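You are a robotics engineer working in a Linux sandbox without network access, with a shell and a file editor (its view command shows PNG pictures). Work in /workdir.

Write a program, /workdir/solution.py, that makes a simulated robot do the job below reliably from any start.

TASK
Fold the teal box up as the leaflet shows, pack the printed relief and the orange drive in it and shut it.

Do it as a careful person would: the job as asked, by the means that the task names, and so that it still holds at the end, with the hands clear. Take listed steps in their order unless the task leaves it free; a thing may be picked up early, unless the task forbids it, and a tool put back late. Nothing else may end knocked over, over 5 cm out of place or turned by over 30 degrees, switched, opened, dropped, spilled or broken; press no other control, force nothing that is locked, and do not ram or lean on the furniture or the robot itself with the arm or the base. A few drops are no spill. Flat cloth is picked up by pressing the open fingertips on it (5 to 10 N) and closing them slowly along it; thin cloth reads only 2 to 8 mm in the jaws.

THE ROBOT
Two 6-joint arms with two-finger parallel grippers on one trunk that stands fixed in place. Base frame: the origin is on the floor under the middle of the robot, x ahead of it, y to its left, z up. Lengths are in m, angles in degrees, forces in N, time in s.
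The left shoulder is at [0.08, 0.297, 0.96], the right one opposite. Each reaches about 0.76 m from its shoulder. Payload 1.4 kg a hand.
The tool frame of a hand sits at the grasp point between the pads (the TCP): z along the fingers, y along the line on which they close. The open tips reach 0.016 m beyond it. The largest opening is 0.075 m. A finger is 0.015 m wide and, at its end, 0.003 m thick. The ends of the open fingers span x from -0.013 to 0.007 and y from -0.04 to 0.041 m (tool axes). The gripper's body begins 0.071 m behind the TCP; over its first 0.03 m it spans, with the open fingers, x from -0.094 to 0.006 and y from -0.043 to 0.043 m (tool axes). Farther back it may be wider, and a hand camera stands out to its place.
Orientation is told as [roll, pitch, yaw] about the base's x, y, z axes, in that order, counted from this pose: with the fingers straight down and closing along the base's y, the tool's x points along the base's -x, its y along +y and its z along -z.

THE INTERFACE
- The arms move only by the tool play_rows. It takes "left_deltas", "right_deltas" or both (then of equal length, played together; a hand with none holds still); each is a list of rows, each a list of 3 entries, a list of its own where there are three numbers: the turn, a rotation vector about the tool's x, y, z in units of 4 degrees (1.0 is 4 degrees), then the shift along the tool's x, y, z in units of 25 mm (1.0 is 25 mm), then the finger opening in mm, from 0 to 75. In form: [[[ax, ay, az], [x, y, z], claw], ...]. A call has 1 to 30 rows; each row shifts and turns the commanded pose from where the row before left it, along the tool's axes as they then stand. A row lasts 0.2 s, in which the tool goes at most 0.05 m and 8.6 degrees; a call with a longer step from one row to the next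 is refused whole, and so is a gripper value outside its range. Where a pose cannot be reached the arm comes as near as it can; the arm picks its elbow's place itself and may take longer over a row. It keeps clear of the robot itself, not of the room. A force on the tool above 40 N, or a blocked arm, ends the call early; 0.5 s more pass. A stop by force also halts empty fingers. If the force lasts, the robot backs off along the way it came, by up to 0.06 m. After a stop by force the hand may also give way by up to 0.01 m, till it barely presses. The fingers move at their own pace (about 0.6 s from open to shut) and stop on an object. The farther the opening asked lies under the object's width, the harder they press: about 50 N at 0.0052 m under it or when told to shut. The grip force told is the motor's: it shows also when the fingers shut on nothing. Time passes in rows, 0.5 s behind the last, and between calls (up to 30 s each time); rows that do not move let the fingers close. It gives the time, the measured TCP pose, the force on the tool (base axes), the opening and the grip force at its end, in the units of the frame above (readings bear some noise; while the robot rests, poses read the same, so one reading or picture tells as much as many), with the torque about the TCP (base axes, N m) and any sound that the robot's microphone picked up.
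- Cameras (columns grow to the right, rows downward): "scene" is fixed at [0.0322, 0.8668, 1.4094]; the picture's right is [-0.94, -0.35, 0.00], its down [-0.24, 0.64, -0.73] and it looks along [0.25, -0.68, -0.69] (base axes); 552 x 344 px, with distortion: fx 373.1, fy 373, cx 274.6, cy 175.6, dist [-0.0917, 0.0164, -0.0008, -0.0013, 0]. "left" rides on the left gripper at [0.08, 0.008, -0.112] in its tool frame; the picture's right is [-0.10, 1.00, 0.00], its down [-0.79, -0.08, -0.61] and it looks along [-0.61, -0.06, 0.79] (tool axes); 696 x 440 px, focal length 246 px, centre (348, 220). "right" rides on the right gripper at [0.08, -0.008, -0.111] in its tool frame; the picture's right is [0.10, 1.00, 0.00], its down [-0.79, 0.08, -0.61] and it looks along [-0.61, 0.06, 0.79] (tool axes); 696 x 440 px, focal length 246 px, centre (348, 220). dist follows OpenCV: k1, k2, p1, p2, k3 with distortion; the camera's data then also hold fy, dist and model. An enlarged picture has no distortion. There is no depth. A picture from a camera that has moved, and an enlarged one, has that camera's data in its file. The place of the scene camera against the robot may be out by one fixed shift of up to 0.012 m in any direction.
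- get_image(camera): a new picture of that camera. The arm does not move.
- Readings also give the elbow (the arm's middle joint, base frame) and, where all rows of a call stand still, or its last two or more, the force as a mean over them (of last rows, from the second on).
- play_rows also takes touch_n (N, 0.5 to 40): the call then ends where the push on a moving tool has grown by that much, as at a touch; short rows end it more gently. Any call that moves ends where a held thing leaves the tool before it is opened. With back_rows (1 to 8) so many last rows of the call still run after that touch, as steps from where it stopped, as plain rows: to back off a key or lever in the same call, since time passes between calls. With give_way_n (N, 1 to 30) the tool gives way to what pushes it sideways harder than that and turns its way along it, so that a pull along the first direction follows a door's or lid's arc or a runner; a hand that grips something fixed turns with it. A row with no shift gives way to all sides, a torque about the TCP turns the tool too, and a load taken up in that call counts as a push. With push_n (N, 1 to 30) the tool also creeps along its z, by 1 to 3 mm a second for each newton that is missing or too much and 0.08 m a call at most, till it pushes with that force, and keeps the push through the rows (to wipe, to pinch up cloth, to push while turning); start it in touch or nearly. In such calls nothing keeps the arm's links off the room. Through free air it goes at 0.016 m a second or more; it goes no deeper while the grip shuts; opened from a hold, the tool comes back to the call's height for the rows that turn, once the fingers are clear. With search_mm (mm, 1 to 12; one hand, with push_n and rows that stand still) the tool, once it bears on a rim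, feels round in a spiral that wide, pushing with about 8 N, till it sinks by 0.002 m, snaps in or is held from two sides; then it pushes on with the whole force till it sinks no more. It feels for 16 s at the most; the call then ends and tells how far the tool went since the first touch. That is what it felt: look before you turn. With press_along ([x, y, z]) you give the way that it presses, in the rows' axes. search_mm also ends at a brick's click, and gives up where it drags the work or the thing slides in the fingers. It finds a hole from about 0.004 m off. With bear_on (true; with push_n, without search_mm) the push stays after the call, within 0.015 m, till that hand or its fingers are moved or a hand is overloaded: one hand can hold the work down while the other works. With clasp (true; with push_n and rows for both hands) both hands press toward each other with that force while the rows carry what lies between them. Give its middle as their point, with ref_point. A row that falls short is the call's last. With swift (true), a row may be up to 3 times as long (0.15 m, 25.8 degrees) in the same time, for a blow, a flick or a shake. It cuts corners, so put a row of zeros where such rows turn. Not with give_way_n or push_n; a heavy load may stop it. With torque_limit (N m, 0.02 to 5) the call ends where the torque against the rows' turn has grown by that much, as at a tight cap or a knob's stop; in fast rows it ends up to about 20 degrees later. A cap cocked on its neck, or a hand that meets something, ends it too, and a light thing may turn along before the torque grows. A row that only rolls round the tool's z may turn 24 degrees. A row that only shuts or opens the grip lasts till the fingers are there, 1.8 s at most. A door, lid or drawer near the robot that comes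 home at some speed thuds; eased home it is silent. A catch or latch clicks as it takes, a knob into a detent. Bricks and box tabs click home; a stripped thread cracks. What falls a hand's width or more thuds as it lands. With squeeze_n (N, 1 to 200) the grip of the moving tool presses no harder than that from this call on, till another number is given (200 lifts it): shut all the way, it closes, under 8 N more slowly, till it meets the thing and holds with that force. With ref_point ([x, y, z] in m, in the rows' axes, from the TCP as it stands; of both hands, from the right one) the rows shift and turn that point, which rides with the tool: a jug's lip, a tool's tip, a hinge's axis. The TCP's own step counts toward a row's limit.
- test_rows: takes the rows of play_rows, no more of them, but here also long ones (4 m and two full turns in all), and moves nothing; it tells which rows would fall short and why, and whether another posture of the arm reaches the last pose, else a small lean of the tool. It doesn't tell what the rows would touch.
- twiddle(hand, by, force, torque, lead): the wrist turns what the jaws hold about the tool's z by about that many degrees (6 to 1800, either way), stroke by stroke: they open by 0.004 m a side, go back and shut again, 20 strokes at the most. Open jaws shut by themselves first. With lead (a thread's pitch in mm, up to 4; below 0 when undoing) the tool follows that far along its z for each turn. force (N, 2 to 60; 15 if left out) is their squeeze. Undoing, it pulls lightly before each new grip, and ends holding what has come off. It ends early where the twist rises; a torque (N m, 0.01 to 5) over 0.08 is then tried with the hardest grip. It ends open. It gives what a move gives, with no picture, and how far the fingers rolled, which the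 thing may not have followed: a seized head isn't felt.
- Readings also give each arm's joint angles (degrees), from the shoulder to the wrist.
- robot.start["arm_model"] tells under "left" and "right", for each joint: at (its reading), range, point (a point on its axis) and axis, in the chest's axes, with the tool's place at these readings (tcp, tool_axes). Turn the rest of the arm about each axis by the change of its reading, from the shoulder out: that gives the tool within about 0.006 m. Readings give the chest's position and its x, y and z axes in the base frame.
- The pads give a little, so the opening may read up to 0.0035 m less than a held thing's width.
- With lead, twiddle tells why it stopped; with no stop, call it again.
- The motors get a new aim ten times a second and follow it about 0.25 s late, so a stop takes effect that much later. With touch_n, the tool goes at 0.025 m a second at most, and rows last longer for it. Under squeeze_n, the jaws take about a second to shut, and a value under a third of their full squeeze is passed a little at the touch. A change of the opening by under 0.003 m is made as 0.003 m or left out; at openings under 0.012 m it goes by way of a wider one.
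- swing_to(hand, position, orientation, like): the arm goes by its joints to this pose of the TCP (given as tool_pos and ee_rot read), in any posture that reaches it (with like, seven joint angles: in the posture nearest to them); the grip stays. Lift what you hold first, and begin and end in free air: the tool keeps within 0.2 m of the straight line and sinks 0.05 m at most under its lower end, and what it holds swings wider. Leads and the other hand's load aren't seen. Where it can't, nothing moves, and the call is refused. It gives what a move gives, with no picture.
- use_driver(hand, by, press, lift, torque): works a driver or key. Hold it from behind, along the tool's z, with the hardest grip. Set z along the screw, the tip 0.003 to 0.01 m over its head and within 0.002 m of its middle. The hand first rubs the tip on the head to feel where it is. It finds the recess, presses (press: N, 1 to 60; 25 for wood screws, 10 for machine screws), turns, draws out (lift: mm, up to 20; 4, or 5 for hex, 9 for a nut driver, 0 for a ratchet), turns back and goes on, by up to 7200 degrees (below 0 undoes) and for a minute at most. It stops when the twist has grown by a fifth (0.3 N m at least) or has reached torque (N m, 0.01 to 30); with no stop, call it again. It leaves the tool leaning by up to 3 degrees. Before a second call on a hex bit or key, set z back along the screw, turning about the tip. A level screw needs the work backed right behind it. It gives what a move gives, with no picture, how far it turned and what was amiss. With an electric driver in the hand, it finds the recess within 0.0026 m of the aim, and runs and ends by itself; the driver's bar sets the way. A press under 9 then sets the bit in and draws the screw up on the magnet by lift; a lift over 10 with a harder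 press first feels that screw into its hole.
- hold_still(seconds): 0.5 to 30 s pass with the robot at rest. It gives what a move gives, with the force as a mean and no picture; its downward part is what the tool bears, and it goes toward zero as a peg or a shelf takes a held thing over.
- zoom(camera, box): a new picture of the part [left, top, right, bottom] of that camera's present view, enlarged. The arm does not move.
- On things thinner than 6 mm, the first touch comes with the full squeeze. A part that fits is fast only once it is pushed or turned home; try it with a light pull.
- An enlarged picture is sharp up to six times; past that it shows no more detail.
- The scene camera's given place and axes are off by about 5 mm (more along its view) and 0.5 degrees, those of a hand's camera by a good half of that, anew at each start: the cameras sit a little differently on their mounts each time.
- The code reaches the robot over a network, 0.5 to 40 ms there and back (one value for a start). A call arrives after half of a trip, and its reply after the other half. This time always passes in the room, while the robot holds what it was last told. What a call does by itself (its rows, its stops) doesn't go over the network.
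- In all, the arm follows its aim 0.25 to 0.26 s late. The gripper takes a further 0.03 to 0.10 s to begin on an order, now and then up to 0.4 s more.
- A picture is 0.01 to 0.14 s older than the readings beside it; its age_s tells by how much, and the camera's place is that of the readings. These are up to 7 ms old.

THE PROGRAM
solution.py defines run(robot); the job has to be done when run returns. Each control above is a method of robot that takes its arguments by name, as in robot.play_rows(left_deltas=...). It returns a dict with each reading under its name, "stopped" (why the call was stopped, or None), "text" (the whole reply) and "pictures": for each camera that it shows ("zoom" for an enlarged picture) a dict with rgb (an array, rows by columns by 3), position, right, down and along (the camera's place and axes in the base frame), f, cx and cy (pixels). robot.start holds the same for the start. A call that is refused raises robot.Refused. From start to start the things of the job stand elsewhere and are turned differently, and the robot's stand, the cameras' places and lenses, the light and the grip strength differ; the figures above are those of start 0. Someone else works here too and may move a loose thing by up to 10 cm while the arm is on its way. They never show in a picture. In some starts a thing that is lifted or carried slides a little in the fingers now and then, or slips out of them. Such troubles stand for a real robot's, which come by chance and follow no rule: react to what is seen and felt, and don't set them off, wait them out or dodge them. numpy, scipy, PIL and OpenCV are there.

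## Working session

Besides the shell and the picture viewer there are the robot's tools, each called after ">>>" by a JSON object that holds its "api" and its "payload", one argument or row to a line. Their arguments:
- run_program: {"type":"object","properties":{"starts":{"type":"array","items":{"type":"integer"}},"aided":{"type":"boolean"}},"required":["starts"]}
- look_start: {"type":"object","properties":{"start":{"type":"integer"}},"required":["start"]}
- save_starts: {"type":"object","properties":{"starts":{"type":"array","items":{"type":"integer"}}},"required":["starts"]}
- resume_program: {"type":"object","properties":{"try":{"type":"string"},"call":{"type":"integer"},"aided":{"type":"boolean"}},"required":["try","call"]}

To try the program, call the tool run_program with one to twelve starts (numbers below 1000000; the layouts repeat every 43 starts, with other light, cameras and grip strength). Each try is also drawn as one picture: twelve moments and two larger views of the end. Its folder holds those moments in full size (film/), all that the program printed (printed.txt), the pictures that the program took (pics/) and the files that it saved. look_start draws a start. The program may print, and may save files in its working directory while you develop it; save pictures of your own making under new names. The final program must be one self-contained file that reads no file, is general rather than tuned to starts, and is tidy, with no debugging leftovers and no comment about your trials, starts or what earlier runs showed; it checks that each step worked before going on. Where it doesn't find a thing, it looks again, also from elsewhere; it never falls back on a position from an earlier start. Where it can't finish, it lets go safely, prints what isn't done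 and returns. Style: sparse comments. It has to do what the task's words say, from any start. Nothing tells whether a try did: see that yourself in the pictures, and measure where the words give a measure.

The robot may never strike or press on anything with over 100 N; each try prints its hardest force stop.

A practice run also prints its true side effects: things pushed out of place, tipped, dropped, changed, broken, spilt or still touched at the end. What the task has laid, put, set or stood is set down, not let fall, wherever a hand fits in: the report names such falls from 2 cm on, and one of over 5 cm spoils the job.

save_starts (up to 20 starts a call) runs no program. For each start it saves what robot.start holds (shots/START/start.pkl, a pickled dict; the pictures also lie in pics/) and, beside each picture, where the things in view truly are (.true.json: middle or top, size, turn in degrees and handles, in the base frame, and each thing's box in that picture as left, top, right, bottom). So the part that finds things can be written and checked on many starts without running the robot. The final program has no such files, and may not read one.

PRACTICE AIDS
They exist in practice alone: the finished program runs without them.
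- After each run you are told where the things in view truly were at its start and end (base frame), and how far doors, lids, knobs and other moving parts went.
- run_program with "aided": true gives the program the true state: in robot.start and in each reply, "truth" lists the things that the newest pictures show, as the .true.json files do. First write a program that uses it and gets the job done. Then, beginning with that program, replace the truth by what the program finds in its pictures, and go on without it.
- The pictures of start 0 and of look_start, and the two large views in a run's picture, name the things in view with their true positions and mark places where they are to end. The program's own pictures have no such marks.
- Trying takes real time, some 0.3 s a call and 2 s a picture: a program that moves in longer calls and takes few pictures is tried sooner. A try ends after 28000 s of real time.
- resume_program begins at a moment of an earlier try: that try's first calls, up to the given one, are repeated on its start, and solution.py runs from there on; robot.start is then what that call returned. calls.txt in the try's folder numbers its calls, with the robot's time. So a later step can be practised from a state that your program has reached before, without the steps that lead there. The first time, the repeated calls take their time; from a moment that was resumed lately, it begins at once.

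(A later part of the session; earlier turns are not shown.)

```bash
cd /workdir && cat dev.py && cat st/limit.py
```

```text
import sys,glob,pickle,json,time
sys.path.insert(0,'/workdir/src')
import importlib,os
sys.path.append('/workdir/st');top=importlib.import_module(os.environ.get('TOP') or sorted(os.path.basename(f)[:-3] for f in glob.glob('/workdir/src/?_*.py'))[-1])
globals().update({k:v for k,v in vars(top).items() if not k.startswith('__')})
np.set_printoptions(linewidth=200,suppress=True,precision=1)
import builtins
_print=builtins.print
def print(*a,**k):
    if '/runs/' in os.getcwd():
        with open('log.txt','a') as f: _print(*a,**k,file=f)
    else: _print(*a,**k)
def both(*a,**k):
    if '/runs/' in os.getcwd(): print(*a,**k)
    _print(*[str(x)[:90] for x in a],**k)
top.print=both
NM={'front wall':'front','wall top':'top','inner wall':'inner','back wall':'back','lid':'lid','lid flap':'flap','left side':'side-','right side':'side+','left front ear':'front ear-','right front ear':'front ear+','left back ear':'back ear-','right back ear':'back ear+','left lid wing':'wing-','right lid wing':'wing+'}
SH={k:(''.join(w[0] for w in k.rstrip('+-').split())+k[-1] if k[-1] in'+-' else k[:3]) for k in NM.values()}
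Base=Job
class Dev(Base):
    n=0
    def __init__(s,robot):
        s.truth={};s.tr={};s.absorb(robot.start);s.mock=type(robot).__name__=='Mock';s.clock=0;super().__init__(robot)
    def absorb(s,r):
        for t in r.get('truth',[]):
            k=t['name'].replace('teal box ','');s.truth[k]=t
            if k in NM: s.tr[NM[k]]=t['now']
    def call(s,name,**k):
        r=super().call(name,**k);s.absorb(r);s.n+=1;s.clock=r.get('clock',s.clock)
        for a in s.arms:
            if a.hand+'_wrist_force' in r: a.force=np.array(r[a.hand+'_wrist_force']);a.grip=r[a.hand+'_grip_force']
        if r.get('stopped') or 'out of reach' in r.get('text',''): print(s.n,'STOP',(r.get('stopped') or r['text'][r['text'].find('out of reach')-11:])[:200])
        if r.get('heard'): print(s.n,'SOUND',r['heard'])
        s.save()
        return r
    def trueB(s): t=s.truth['teal box'];return np.array([t['centre'][0]*1000,t['centre'][1]*1000,t['yaw']])
    def ang(s,*names): return ' '.join('%s=%.0f'%(SH[k],s.tr[k]) for k in (names or s.tr) if k in s.tr and abs(s.tr[k])>.5)
    def look(s,arm,*scans,**k):
        if s.mock: s.n+=1;return s.robot.look(s,arm,scans)
        f=super().look(arm,*scans,**k)
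        names=[x for sc in scans for x in([sc[0]] if isinstance(sc,tuple) else sc[0])]
        names+=[k for k in s.tr if k not in names and abs(s.tr[k]-s.angle(k))>5]
        print(s.n,'look',arm.hand[0],f['count'],'%.2f'%f['share'],flat(s.box),flat(s.box)-s.trueB() if s.truth else '',' '.join('%s=%.0f/%.0f'%(SH[k],s.angle(k),s.tr.get(k,-1)) for k in names))
        s.save()
        return f
    def st(s,c,tag,*names):
        a=c.arm;w=c.where()
        print(s.n,tag,'in',w[0],'out',w[1],'F',a.force,'gap %.1f %.0f'%(a.opening,a.grip),s.ang(*names))
    def note(s,c,tag,*names):
        if isinstance(tag,Thing):
            f=names[0];t=s.truth.get('printed relief' if tag.name=='relief' else 'orange drive')
            d=flat(f[2])-[t['centre'][0]*1000,t['centre'][1]*1000,t['yaw']] if f and t else np.zeros(3);d[2]=wrap(d[2],180)
            print(s.n,'spy',tag.name,f and '%.2f %.2f %s %s'%(f[0],f[1],flat(f[2]),d))
        elif c: s.st(c,tag,*s.changed())
        else: print(s.n,tag,s.ang(*s.changed()))
    def changed(s):
        last=s.__dict__.setdefault('last',{});ch=[k for k in s.tr if abs(s.tr[k]-last.get(k,0))>1.5];last.update({k:s.tr[k] for k in ch});return ch or ['none']
    def save(s):
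        keep=s.__dict__.pop("changed",None)
        try: s.save0()
        finally:
            if keep: s.changed=keep
    def save0(s):
        if not s.mock: pickle.dump({k:(v if k!='views' else []) for k,v in s.__dict__.items() if k not in('robot','ground')},open('state%d.pkl'%s.n,'wb'))
        if not s.mock and getattr(s,'ground',None) and s.n<130: pickle.dump(s.ground,open('ground.pkl','wb'))
    def sight(s,arm,yaws,pic=None):
        if s.mock and pic is None: return dict(T=inv(s.box)@arm.eye(),H=np.eye(6)*1000,count=200,share=1)
        f=super().sight(arm,yaws,pic);print(s.n,'sight',f and (f['count'],round(f['share'],2)));return f
    def shot(s,w=60,p=None):
        c=s.robot.start['pictures'].get('scene') if not hasattr(s,'cam0') else s.cam0
        pic=Picture(dict(c,rgb=np.zeros((8,8,3),'u1')));x,y=pic.project(pic.T,s.box[:3,3] if p is None else p)
        x=np.clip(x,w,552-w);y=np.clip(y,w*.62,344-w*.62)
        return s.call('zoom',camera='scene',box=[int(x-w),int(y-w*.62),int(x+w),int(y+w*.62)])
def traced(name):
    def f(s,*a,**k):
        print(s.n,'>>',name,*[x.name if isinstance(x,Thing) else x if isinstance(x,str) else flat(x) for x in a if isinstance(x,(Thing,str)) or getattr(x,'shape',0)==(4,4)],'t=%.0f'%s.clock);s.save()
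        r=getattr(Base,name)(s,*a,**k)
        if name=='survey': print('ground',s.ground.edge,s.ground.end,[next((x for x in range(400,900,5) if s.ground.room(np.array([[x,y,TABLE]]))<=0),0) for y in (-100,20,170,360)])
        return r
    setattr(Dev,name,f)
for k in 'survey fold_sides tuck_ears build_front crease_lid pack shut recover drag pull take put raise_flap raise_front roll_over seat steady raise_lid swing_lid tuck'.split(): traced(k)
def rundir(run): return glob.glob('/workdir/runs/%03d_start%d'%run if isinstance(run,tuple) else '/workdir/runs/%03d_*'%run)[0]
def back(robot,run,n):
    s=Dev.__new__(Dev);s.__dict__=pickle.load(open(rundir(run)+'/state%d.pkl'%n,'rb'));s.robot=robot;s.mock=type(robot).__name__=='Mock'
    g=rundir(run)+'/ground.pkl';s.ground=pickle.load(open(g,'rb')) if os.path.exists(g) else None
    s.cam0=pickle.load(open('/workdir/shots/%d/start.pkl'%(int(rundir(run).split('start')[1])%43),'rb'))['pictures']['scene'];s.cam0['rgb']=None
    for t,g in zip(s.things,(.76,.6)): t.__dict__.setdefault('good',g);t.__dict__.setdefault('belief',1)
    for a in s.arms: a.__dict__.setdefault('stretch',103);a.__dict__.setdefault('range',a.__dict__.get('limits'))
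    if s.mock and hasattr(robot,'sync'): robot.sync(s)
    return s
def getpic(f):
    p=json.load(open(f+'.json'));p['rgb']=cv2.imread(f+'.png')[:,:,::-1].copy();return p
def balls(a):
    T=a.goal;g=a.gap/2;B=[]
    for sy in (1,-1):
        for h,r,xs in ((4,5,(0,)),(14,7,(-1,-11)),(28,8,(-2,-14,-26)),(44,11,(-5,-22,-40)),(62,14,(-8,-32,-56,-78))): B+=[(x,sy*(g+r*.6),-h,r) for x in xs]
    B+=[(x,y,-100,20) for x in (-12,-44,-76) for y in (-30,0,30)]+[(-44,0,z,36) for z in (-135,-170,-205)]+[(80,0,-128,22),(45,0,-140,12),(10,0,-150,12)]
    B=np.array(B,float);F,P,A=a.chain(a.meant)
    arm=[np.r_[P[3],50],np.r_[P[4],45]]+[np.r_[P[3]+(P[2]-P[3])*t,42] for t in (.25,.5,.75,1)]
    return np.vstack([np.c_[apply(T,B[:,:3]),B[:,3]],arm])
def apart(s):
    A,C=balls(s.left),balls(s.right);return (norm(A[:,None,:3]-C[:,:3],axis=2)-A[:,None,3]-C[:,3]).min()
def find(robot,cands):
    if type(robot).__name__=='Mock': return back(robot,*next((c for c in cands if c[0][1]==int(sys.argv[1])),cands[0]))
    p=np.array(robot.start['left_tool_pos'])*1000;q=np.array(robot.start['right_tool_pos'])*1000
    def d(c):
        b=back(robot,*c);return norm(b.left.chain(b.left.q)[0][:3,3]-p)+norm(b.right.chain(b.right.q)[0][:3,3]-q)
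    return back(robot,*min(cands,key=d))
import sys; sys.path.insert(0,'/workdir')
from dev import *
class Quit(Exception): pass
old=Dev.recover;count=[];call=Dev.call
def quit(s):
    count.append(1)
    if len(count)>8: raise Quit()
    old(s)
def timed(s,*a,**k):
    if s.clock>2400: raise Quit()
    return call(s,*a,**k)
def run(robot):
    Dev.recover=quit;Dev.call=timed
    try: Dev(robot).work()
    except Quit: both('QUIT')
```

```bash
cd /workdir && sed -n 380,500p runs/127_start784/calls.txt | cut -c1-170; ls runs/127_start784 runs/128_start784 | head -80
```

```text
380 609.4 s get_image
381 611.6 s play_rows
382 612.8 s play_rows
383 615.1 s play_rows
384 618.1 s play_rows
385 619.1 s hold_still
386 619.1 s get_image
387 620.1 s hold_still
388 620.2 s get_image
389 621.5 s hold_still
390 621.5 s get_image
391 623.5 s play_rows
392 626.5 s play_rows
393 627.8 s play_rows
394 628.5 s play_rows
395 629.2 s play_rows
396 629.9 s play_rows
397 631.2 s play_rows
398 632.7 s play_rows
399 633.4 s play_rows
400 634.1 s play_rows
401 635.6 s play_rows
402 636.7 s play_rows
403 638.1 s play_rows
404 639.2 s play_rows
405 640.6 s play_rows
406 641.7 s play_rows
407 643.1 s play_rows
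408 644.2 s play_rows
409 645.7 s play_rows
410 646.8 s play_rows
411 648.2 s play_rows
412 649.3 s play_rows
413 650.7 s play_rows
414 652.5 s play_rows
415 653.6 s play_rows
416 654.5 s play_rows
417 656.2 s play_rows
418 657.3 s play_rows
419 658.5 s play_rows
420 659.8 s play_rows
421 660.9 s play_rows
422 661.8 s play_rows
423 663.1 s play_rows
424 664.4 s play_rows
425 665.5 s play_rows
426 666.4 s play_rows
427 667.1 s play_rows
428 668.1 s play_rows
429 668.8 s play_rows
430 669.5 s play_rows
431 670.4 s play_rows
432 671.1 s play_rows
433 671.9 s play_rows
434 672.6 s play_rows
435 673.5 s play_rows
436 674.8 s play_rows
437 675.9 s play_rows
438 677.5 s play_rows
439 678.6 s play_rows
440 680.2 s play_rows
441 681.3 s play_rows
442 682.9 s play_rows
443 684.0 s play_rows
444 685.5 s play_rows
445 686.7 s play_rows
446 687.8 s play_rows
447 688.7 s play_rows
448 690.2 s play_rows
449 691.4 s play_rows
450 692.8 s play_rows
451 693.9 s play_rows
452 695.0 s play_rows
453 696.0 s play_rows
454 697.4 s play_rows
455 698.8 s play_rows
456 699.9 s play_rows
457 700.8 s play_rows
458 702.2 s play_rows
459 703.6 s play_rows
460 704.7 s play_rows
461 705.6 s play_rows
462 707.0 s play_rows
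463 708.2 s play_rows
464 709.3 s play_rows
465 710.3 s play_rows
466 711.7 s play_rows
467 713.0 s play_rows
468 714.2 s play_rows
469 715.1 s play_rows
470 716.5 s play_rows
471 717.6 s play_rows
472 718.5 s play_rows
473 719.2 s play_rows
474 720.0 s play_rows
475 721.3 s play_rows
476 722.0 s play_rows
477 722.7 s play_rows
478 723.4 s play_rows
479 725.8 s play_rows
480 727.7 s play_rows
481 729.9 s play_rows
482 731.0 s play_rows
483 732.0 s hold_still
484 732.0 s get_image
485 733.4 s hold_still
486 733.4 s get_image
487 734.9 s hold_still
488 734.9 s get_image
489 738.3 s play_rows
490 739.0 s play_rows
491 740.1 s play_rows
492 740.8 s play_rows
493 743.2 s play_rows
494 744.9 s play_rows
495 747.0 s play_rows
496 748.0 s hold_still
497 748.0 s get_image
498 750.8 s play_rows
499 751.6 s play_rows
500 752.7 s play_rows
runs/127_start784:
calls.txt
film
film.png
pics
printed.txt
solution.py

runs/128_start784:
calls.txt
film
film.png
ground.pkl
log.txt
pics
printed.txt
solution.py
state1.pkl
state10.pkl
state11.pkl
state12.pkl
state13.pkl
state14.pkl
state15.pkl
state16.pkl
state17.pkl
state18.pkl
state19.pkl
state2.pkl
state20.pkl
state21.pkl
state22.pkl
state23.pkl
state24.pkl
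state25.pkl
state26.pkl
state27.pkl
state28.pkl
state29.pkl
state3.pkl
state30.pkl
state31.pkl
state32.pkl
state33.pkl
state34.pkl
state35.pkl
state36.pkl
state37.pkl
state38.pkl
state39.pkl
state4.pkl
state40.pkl
state5.pkl
state6.pkl
state7.pkl
state8.pkl
state9.pkl
```

```bash
cd /workdir && cat src/c_arm.py src/d_eyes.py
```

```text
from b_world import *


class Stopped(Trouble):
    pass


def aim(T, gap=None, force=(0, 0, 0), off=0):
    """A waypoint for the fingertips' middle, with a force to exert `off` along the closing line."""
    force = np.asarray(force, float)
    return T, gap, np.r_[force, np.cross(off * T[:3, 1], force)]


def moved(M, point):
    T, gap, wrench = point if isinstance(point, tuple) else aim(point)
    return M @ T, gap, (wrench.reshape(2, 3) @ M[:3, :3].T).ravel()


class Arm:
    """Kinematics of one soft arm. Forces are exerted by commanding the joints' spring deflection."""
    JOINTS = [0, 1, 3, 4, 5, 6]
    STIFF = np.radians([80e3, 80e3, 80e3, 10e3, 10e3, 10e3])
    SAG = np.array([0, 65, 80, 280, 350, 0]) * 1e-6
    PLAY = np.array([0.14, 0.02, 0.02, 0.04, 0.07, 0.08])
    LAG = np.array([0.13, 0.35, 0.3, 0.22, 0.2, 0.22])
    MASS = np.array([1.3, 0.9, 0.45, 0.35, 0.7])
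    STRETCH = 103
    TIP = pose([0, 0, 16])
    FINGER = np.array([(0, -6, 3), (27, -31, 6.5), (47, -49, 16), (60, -90, 27), (75, -90, 27)])

    def __init__(self, start, hand):
        model = start['arm_model'][hand]
        chest = pose(1000 * np.array(start['chest position']), np.array(start['chest axes']).T)
        self.hand, self.side = hand, 1 if hand == 'left' else -1
        self.zero, self.range = np.array(model['at'])[self.JOINTS], np.array(model['range'], float)[self.JOINTS].T
        self.pivots = apply(chest, 1000 * np.array(model['point'])[self.JOINTS])
        self.axes = np.array([unit(chest[:3, :3] @ model['axis'][j]) for j in self.JOINTS])
        tool = Rotation.from_matrix(chest[:3, :3] @ np.array(model['tool_axes']).T).as_matrix()
        self.home = pose(apply(chest, 1000 * np.array(model['tcp'])), tool)
        self.error, self.base, self.fix = np.zeros(12), np.eye(4), np.eye(4)
        self.q, self.way, self.caution = self.zero.copy(), np.zeros(6), 0
        self.read(start)
        self.mount = inv(self.chain(self.q)[0]) @ Picture(start['pictures'][hand]).T
        self.gap = min(self.opening, 75)
        self.adopt()

    @property
    def limits(self):
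        """The joints' ends as they read: a joint that reads low meets its end early."""
        error = 1.15 * self.error[:6]
        return self.range + [np.maximum(1 - error, 0), np.minimum(-1 - error, 0)]

    def chain(self, q):
        R, t, pivots, axes = np.eye(3), np.zeros(3), [], []
        for p, axis, angle in zip(self.pivots, self.axes, q - self.zero):
            pivots.append(R @ p + t)
            axes.append(R @ axis)
            turn = rot(axis, angle)
            t, R = t + R @ (p - turn @ p), R @ turn
        return pose(t, R) @ self.home, np.array(pivots), np.array(axes)

    def inverse(self, T, q, bounds=(-180, 180), weight=3.5):
        """weight: how many mm of miss a degree of miss counts for."""
        for _ in range(50):
            F, P, A = self.chain(q)
            miss = np.r_[T[:3, 3] - F[:3, 3], weight * rotvec(T[:3, :3] @ F[:3, :3].T)]
            if norm(miss) < 0.01:
                break
            J = np.vstack([np.radians(np.cross(A, F[:3, 3] - P)).T, weight * A.T])
            for _ in range(2):
                d = np.linalg.solve(J.T @ J + 0.003 * np.eye(6), J.T @ miss)
                J[:, (q <= bounds[0]) & (d < 0) | (q >= bounds[1]) & (d > 0)] = 0
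            last, q = q, np.clip(q + d * min(1, 23 / (np.abs(d).max() + 1e-9)), *bounds)
            if np.abs(q - last).max() < 1e-3:
                break
        return q, norm(miss)

    def read(self, reply):
        T = pose(1000 * np.array(reply[self.hand + '_tool_pos']), rpy(*reply[self.hand + '_ee_rot']))
        q = self.inverse(T, np.array(reply[self.hand + '_joint angles'])[self.JOINTS])[0]
        self.way, self.q = np.clip(self.way + (q - self.q) / 0.2, -1, 1), q
        self.opening = 1000 * reply[self.hand + '_finger_gap']

    def adopt(self):
        """Takes the measured posture as the commanded one."""
        self.sent, self.meant = self.q.copy(), self.q.copy()
        self.wrench, self.trim, self.stretch = np.zeros(6), np.zeros(6), self.STRETCH
        self.goal = self.tip(self.meant)

    def weight(self, q):
        T, P, A = self.chain(q)
        centres = np.vstack([(P[1:5] + P[2:6]) / 2, P[5] + 40 * T[:3, 2]])
        moment = np.cumsum((centres * self.MASS[:, None])[::-1], 0)[::-1]
        lever = moment - np.cumsum(self.MASS[::-1])[::-1, None] * P[1:]
        return np.r_[0, (np.cross(lever, -9.81 * Z) * A[1:]).sum(1)]

    def bent(self):
        """The present posture with the links' give and the joints' play."""
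        d = self.sent - self.q
        load = self.STIFF * np.sign(d) * np.maximum(np.abs(d) - self.LAG, 0)
        return self.q + self.SAG * (self.weight(self.q) - load) - self.PLAY * self.way

    def tip(self, q=None):
        q = self.bent() if q is None else q + self.SAG * self.weight(q)
        return self.fix @ self.base @ self.chain(q + self.error[:6])[0] @ self.TIP

    def eye(self, q=None, error=None):
        q, error = self.bent() if q is None else q, self.error if error is None else error
        return self.base @ self.chain(q + error[:6])[0] @ self.mount @ shift(error[6:])

    def shape(self, gap):
        """Corners of the hand's convex parts, from the fingertips' middle."""
        rings = [[corners((x, 6), (s * gap / 2, s * (gap / 2 + thick)), (-h,)) for h, x, thick in self.FINGER] for s in (1, -1)]
        return [np.vstack(pair) for r in rings for pair in zip(r, r[1:])] + [corners((-94, 0), (-47, 47), (-125, -78))]

    def clearance(self, T, gap, P):
        """How far the hand and its camera stay from these points."""
        Q = apply(inv(T), P)
        x, y, h = Q[:, 0], np.abs(Q[:, 1]) - gap / 2, -Q[:, 2]
        back, thick = [np.interp(h, self.FINGER[:, 0], self.FINGER[:, k]) for k in (1, 2)]
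        fingers = np.max([-h, 0.75 * (back - x), x - 6, -y, y - thick], 0)
        return min(fingers.min(), norm(Q - [80, 0, -128], axis=1).min() - 26)

    def joints(self, T, near, weight=3.5):
        offset = self.error[:6] + self.SAG * self.weight(near)
        bounds = self.limits + offset + [[1, 1, 16, 1, 1, 1], [-1] * 6]
        q, miss = self.inverse(inv(self.fix @ self.base) @ T @ inv(self.TIP), near + offset, bounds, weight)
        return q - self.error[:6] - self.SAG * self.weight(q), miss

    def bearing(self, p):
        return atan2(*(p - self.pivots[0])[1::-1])

    def bias(self, q, wrench):
        F, P, A = self.chain(q + self.error[:6])
        J = np.cross(A, (F @ self.TIP)[:3, 3] - P)
        bias = (J @ wrench[:3] + A @ wrench[3:]) * (1 / self.STIFF + self.SAG)
        return bias * min(1, self.stretch / (norm(np.radians(bias) @ J) + 1e-9))

    def leeway(self, q):
        """How far the camera and the wrist stay from the robot's shelf, the arm's foot and the trunk."""
        F, P, _ = self.chain(q)
        x, y, z = apply(F, self.mount[:3, 3])
        shelf, foot = np.hypot(max(x - 162, 0), max(z - 852, 0)), np.hypot(x - 70, y - self.pivots[0, 1])
        return min(shelf - 25, foot - 98, P[3:, 0].min() - 229) - self.caution

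    def posture(self, T, wrench=np.zeros(6)):
        """Joint angles for a pose, and their margin to the limits and the trunk (below zero if out of reach)."""
        turn = self.zero[0] + self.axes[0, 2] * (self.bearing(T[:3, 3]) - self.bearing(self.home[:3, 3]))
        misses = []
        for roll in (0, -85, 85):
            q, miss = self.joints(T, np.array([turn, 55, 80, 35, 90, roll]))
            if miss < 0.1:
                sent = q + self.bias(q, wrench)
                return q, min(*(sent - self.limits[0]), *(self.limits[1] - sent), q[2] - 28, self.leeway(q), self.leeway(sent))
            misses.append((q, -miss))
        return max(misses, key=lambda found: found[1])

    def margin(self, *points):
        return min(self.posture(*(p[::2] if isinstance(p, tuple) else (p,)))[1] for p in points)

    def command(self, T, gap, wrench):
        """Joint command for a waypoint, with a lead against the joints' friction. At a limit, the tilt yields."""
        q, miss = self.joints(T, self.meant)
        if miss > 0.1:
            q, miss = self.joints(T, self.meant, 0.4)
        if miss > 8:
            raise Stopped('the %s hand cannot reach there' % self.hand)
        if np.abs(q - self.meant).max() > 1e-3:
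            self.trim = (self.LAG + self.PLAY) * np.tanh((q - self.meant) / 0.15)
        self.meant, self.goal, self.gap, self.wrench = q, T, gap, wrench
        sent, bias = q + self.trim, self.bias(q, wrench)
        share = next((k for k in (1, 0.9, 0.8, 0.7, 0.6) if self.leeway(sent + k * bias) > min(self.leeway(sent) - 1, 0)), 0.5)
        return np.r_[np.clip(sent + share * bias, *self.limits), gap]

    def step(self, q0, q1):
        return unshift(inv(self.chain(q0[:6])[0]) @ self.chain(q1[:6])[0])

    def miss(self):
        return (self.tip() - self.goal)[:3, 3]


class Mover:
    """Plays waypoints on the robot and keeps the arms' state."""

    def __init__(self, robot):
        self.robot = robot
        self.left, self.right = self.arms = Arm(robot.start, 'left'), Arm(robot.start, 'right')
        self.clicks, self.held, self.setbacks = 0, None, 0

    def other(self, arm):
        return self.right if arm is self.left else self.left

    def call(self, name, **arguments):
        try:
            reply = getattr(self.robot, name)(**arguments)
        except self.robot.Refused as refusal:
            raise Stopped('a call was refused: %s' % refusal)
        if 'left_tool_pos' in reply:
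            for arm in self.arms:
                arm.read(reply)
        self.clicks += str(reply.get('heard')).count('click')
        return reply

    def hold(self, seconds):
        self.call('hold_still', seconds=seconds)

    def send(self, arm, plan, **options):
        """Plays joint commands, cut into rows that keep within the limits of a row."""
        way = [np.r_[arm.sent, plan[0][6]]]
        for command in plan:
            s = arm.step(way[-1], command)
            way += list(np.linspace(way[-1], command, int(max(norm(s[:3]) / 46, norm(s[3:]) / 8)) + 2)[1:])
        steps = [(arm.step(a, b), float(np.clip(b[6], 0, 75))) for a, b in zip(way, way[1:31])]
        rows = [[(s[3:] / 4).tolist(), (s[:3] / 25).tolist(), gap] for s, gap in steps]
        reply = self.call('play_rows', **{arm.hand + '_deltas': rows}, **options)
        arm.sent, rest = way[len(rows)][:6], way[len(rows) + 1:]
        stop = reply.get('stopped') or ('out of reach' if 'out of reach' in reply.get('text', '') else '')
        row = re.search(r'row (\d+).*left the tool', stop)
        if row and not self.held:
            # Card that slips out from between the pads ends the call too, and takes the other hand's push away.
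            other, rest = self.other(arm), way[min(int(row[1]) + 1, len(way) - 1):]
            push, arm.sent, other.sent = np.linspace(other.q, other.sent, 4)[1:], arm.q.copy(), other.q.copy()
            if other.wrench.any():
                self.send(other, [np.r_[q, other.gap] for q in push])
        elif stop:
            if stop == 'out of reach':
                arm.caution = min(arm.caution + 4, 12)
            for halted in self.arms if reply.get('stopped') else [arm]:
                halted.adopt()
            raise Stopped('a move was cut short: %s' % stop)
        if rest:
            self.send(arm, rest, **options)

    def go(self, arm, *way, pace=35, **options):
        """Moves along straight lines through the waypoints, at most `pace` mm a row."""
        plan = []
        for point in way:
            T, gap, wrench = point if isinstance(point, tuple) else aim(point)
            T0, gap0, wrench0 = arm.goal, arm.gap, arm.wrench
            gap = gap0 if gap is None else gap
            d = unshift(inv(T0) @ T)
            n = int(max(norm(d[:3]) / pace, norm(d[3:]) / 7, norm((wrench - wrench0)[:3]) / 5) - 1e-6) + 1
            for t in np.arange(1, n + 1) / n:
                plan.append(arm.command(mix(T0, T, t), gap0 + t * (gap - gap0), wrench0 + t * (wrench - wrench0)))
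        self.send(arm, plan, **options)

    def route(self, arm, T):
        """Poses on the way to T by the joints, never lower than the lower end."""
        q0, q1 = arm.meant, arm.posture(T)[0]
        fine = [arm.tip(q) for q in np.linspace(q0, q1, int(np.abs(q1 - q0).max() / 1.5) + 2)]
        floor, way = min(fine[0][2, 3], T[2, 3]), [fine[0]]
        for P, after in zip(fine[1:], fine[2:]):
            d = unshift(inv(way[-1]) @ after)
            if norm(d[:3]) > 38 or norm(d[3:]) > 6.9:
                way.append(raised(P, max(floor - P[2, 3], 0)))
        return way[1:] + [T]

    def travel(self, arm, point, gap=None):
        T, gap = point[:2] if isinstance(point, tuple) else (point, gap)
        self.go(arm, *[aim(P, gap) for P in self.route(arm, T)], pace=44)
        self.resync(arm)

    def resync(self, arm):
        """In free air: mends the record of the command where a stop has changed it."""
        if np.abs(arm.q + arm.LAG * arm.way - arm.sent).max() > 1.3:
            goal, gap = arm.goal, arm.gap
            arm.adopt()
            arm.sent = arm.q + arm.LAG * arm.way
            self.go(arm, aim(goal, gap))

    def settle(self, arm, within=1.5):
        """In free air: trims the command until the tips are where they should be."""
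        self.resync(arm)
        for _ in range(2):
            if norm(arm.miss()) > within:
                arm.trim = np.clip(arm.trim + 0.8 * (arm.meant - arm.q + arm.PLAY * arm.way), -1.1, 1.1)
                self.send(arm, [np.r_[np.clip(arm.meant + arm.trim, *arm.limits), arm.gap]])
from c_arm import *


class Watcher(Mover):
    """Keeps the box's place and hinge angles up to date from the hand cameras."""

    def __init__(self, robot):
        super().__init__(robot)
        self.box, self.angles, self.ground, self.views = None, {}, None, []

    def picture(self, arm, data=None):
        if not data:
            self.hold(0.5)
            data = self.call('get_image', camera=arm.hand)['pictures'][arm.hand]
        pic = Picture(data)
        for part in arm.shape(arm.opening):
            pic.hide(inv(arm.TIP) @ arm.mount, part)
        if self.ground is None:
            self.views.append((pic, arm, arm.bent()))
        else:
            # Beyond the table's edge, grey is the floor and not a part of the robot.
            pixels = np.dstack(np.indices(pic.shown.shape)[::-1])
            pic.clear[(pic.lift(arm.eye(), pixels, TABLE)[..., 0] < self.ground.edge + 10) & (pic.shown > 0)] = 1
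        return pic

    def look(self, arm, options=({},), span=15):
        """options: (hinge, low, high), or a list of possible angles for the hinges that may have moved far."""
        if len(options) == 3:
            options = [{options[0]: a} for a in np.arange(options[1], options[2] + 1, 3)]
        fits = []
        for span in (span, 40, 120):
            pic = self.picture(arm)
            fit = CARD.track(pic, inv(self.box) @ arm.eye(), self.angles, options, span)
            if fit['count'] >= 35 and fit['share'] >= (0.45 if fit['count'] > 90 else 0.55):
                fits.append(fit)
                if fit['share'] > 0.66 or 'inner' in self.angles:
                    break
        if not fits:
            raise Trouble('the box is not where it was expected')
        fit = max(fits, key=lambda fit: fit['share'])
        seen = arm.eye() @ inv(fit['T'])
        self.box = planar(*flat(seen))
        arm.fix = self.box @ inv(seen)
        arm.goal = arm.tip(arm.meant)
        self.angles = {k: a if 'ear' in k else max(a, 0) for k, a in fit['angles'].items()}
        return fit

    def facing(self, arm, p, lean=0, turn=0, roll=0):
        """A pose with the fingers down at p, leaning away from the arm's foot."""
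        return pose(p, rot(Z, arm.bearing(p)) @ rpy(roll, -lean, 0) @ rot(Z, turn))

    def overlook(self, span):
        self.travel(self.left, self.facing(self.left, apply(self.box, [0, 60, 130])), 75)
        return self.look(self.left, span=span)

    def park(self, arm):
        self.travel(arm, self.facing(arm, np.array([290, 430 * arm.side, TABLE + 190])), 75)

    def sight(self, arm, yaws, pic=None):
        """Finds the box anywhere in this hand's picture."""
        pic = pic or self.picture(arm)
        guesses = [inv(B) @ arm.eye() for B in CARD.search(pic, arm.eye(), yaws, self.angles)]
        if self.ground:
            fits, least = [CARD.track(pic, T, self.angles, span=60) for T in guesses], 0.6
        else:
            fits, least = [CARD.refine(pic, T, {}, {}, (16, 12, 9, 6, 4, 3, 2, 2), (40, 40, 30, 5, 5, 8)) for T in guesses], 0.7
        return max((f for f in fits if f['count'] > 70 and f['share'] > least), key=lambda f: f['count'], default=None)

    def find_box(self, pic=None):
        arm = self.left
        yaws, spots = np.arange(-180, 180, 4), [(420, 220), (330, 30), (340, 360), (340, 190)]
        fit = self.sight(arm, yaws, pic)
        while not fit:
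            if not spots:
                raise Trouble('the box is not to be seen')
            self.travel(arm, pose([*spots.pop(), TABLE + 260], rpy(0, -8, 0)), 75)
            fit = self.sight(arm, yaws)
        self.box = planar(*flat(arm.eye() @ inv(fit['T'])))
        return [(arm.bent(), fit)]

    def calibrate(self, arm, views):
        """Finds the arm's joint and camera errors from views of the flat blank."""
        spots = apply(self.box, [[0, v, 0] for v in range(-60, 200, 20)])
        spot = spots[norm(spots[:, :2] - [380, 170 * arm.side], axis=1).argmin()]
        foot, known = arm.pivots[0] * [1, 1, 0], self.box
        out = unit(spot * [1, 1, 0] - foot)
        for back, height, lean, turn, roll in ((50, 150, 8, 0, 0), (120, 160, 5, 55, 0), (80, 105, 20, 20, -25),
                                               (80, 105, 20, -20, 25), (120, 125, 12, -55, 0)):
            best = min((spot - foot) @ out - back, 370 / max(out[0], 0.8))
            for r in [*np.arange(best, 150, -10), *np.arange(best + 10, best + 120, 10)]:
                T = self.facing(arm, foot + r * out + (TABLE + height) * Z, lean, turn, roll)
                if arm.margin(T) > 6:
                    self.travel(arm, T, 75)
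                    fit = self.sight(arm, flat(self.box)[2] + np.arange(-12, 13, 3))
                    if fit:
                        views.append((arm.bent(), fit))
                        known = self.adjust(arm, views, known)
                    break
        if len(views) < 3:
            raise Trouble('the %s hand cannot see the box' % arm.hand)
        if arm is self.left:
            self.box = planar(*flat(known))
        arm.base = self.box @ inv(known)
        arm.goal = arm.tip(arm.meant)

    def adjust(self, arm, views, box):
        """Fits the arm's errors and the box's place, as this arm would read it, to the views."""
        spread = np.array([1, 1, 1, 2.5, 2.5, 2.5, 2, 2, 3, 0.25, 0.25, 0.25, 99, 99, 3, 0.4, 0.4, 99])
        level = planar(*flat(box))
        roots = [np.linalg.cholesky(fit['H'] + 1e-6 * np.eye(6)).T / np.sqrt(fit['count']) / 0.2 for _, fit in views]

        def residuals(x):
            into = inv(level @ shift(x[12:]))
            misfit = [root @ unshift(into @ arm.eye(q, x[:12]) @ inv(fit['T'])) for root, (q, fit) in zip(roots, views)]
            return np.r_[np.ravel(misfit), x / spread]

        x = least_squares(residuals, np.r_[arm.error, np.zeros(6)], loss='soft_l1', f_scale=3).x
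        arm.error = x[:12]
        arm.goal = arm.tip(arm.meant)
        return level @ shift(x[12:])

    def angle(self, *names):
        return sum(self.angles.get(name, 0) for name in names)


class Crease:
    """Hand poses in the plane across a crease: s runs outward from it, z up from the table."""

    def __init__(self, job, arm, at, way, flip, lean=0, room=56):
        self.job, self.arm, self.origin, self.way = job, arm, np.r_[at, 0.0], np.r_[way, 0.0]
        self.flip, self.lean, self.room, self.lead = flip, lean, room, np.zeros(2)

    def tips(self, s, z, roll, gap, force=(0, 0), outer=False, shut=None):
        """Puts the inner (or outer) fingertip at s, z; a positive roll lifts the outer one."""
        across = self.way * cos(roll) + Z * sin(roll)
        R = frame(self.way * sin(roll) - Z * cos(roll), self.flip * np.cross(Z, self.way)) @ rot(Y, -self.lean)
        half = -gap / 2 if outer else gap / 2
        T = self.job.box @ pose(self.origin + s * self.way + z * Z + half * across, R)
        push = self.job.box[:3, :3] @ (force[0] * self.way + force[1] * Z)
        return aim(T, gap if shut is None else shut, push, -half * np.sign(R[:, 1] @ across))

    def where(self):
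        """Measured (s, z) of the inner and the outer fingertip."""
        T = inv(self.job.box) @ self.arm.tip()
        half = T[:3, 1] * np.sign(T[:3, 1] @ self.way) * self.arm.opening / 2
        return (T[:3, 3] - self.origin + [-half, half]) @ np.c_[self.way, Z]
```

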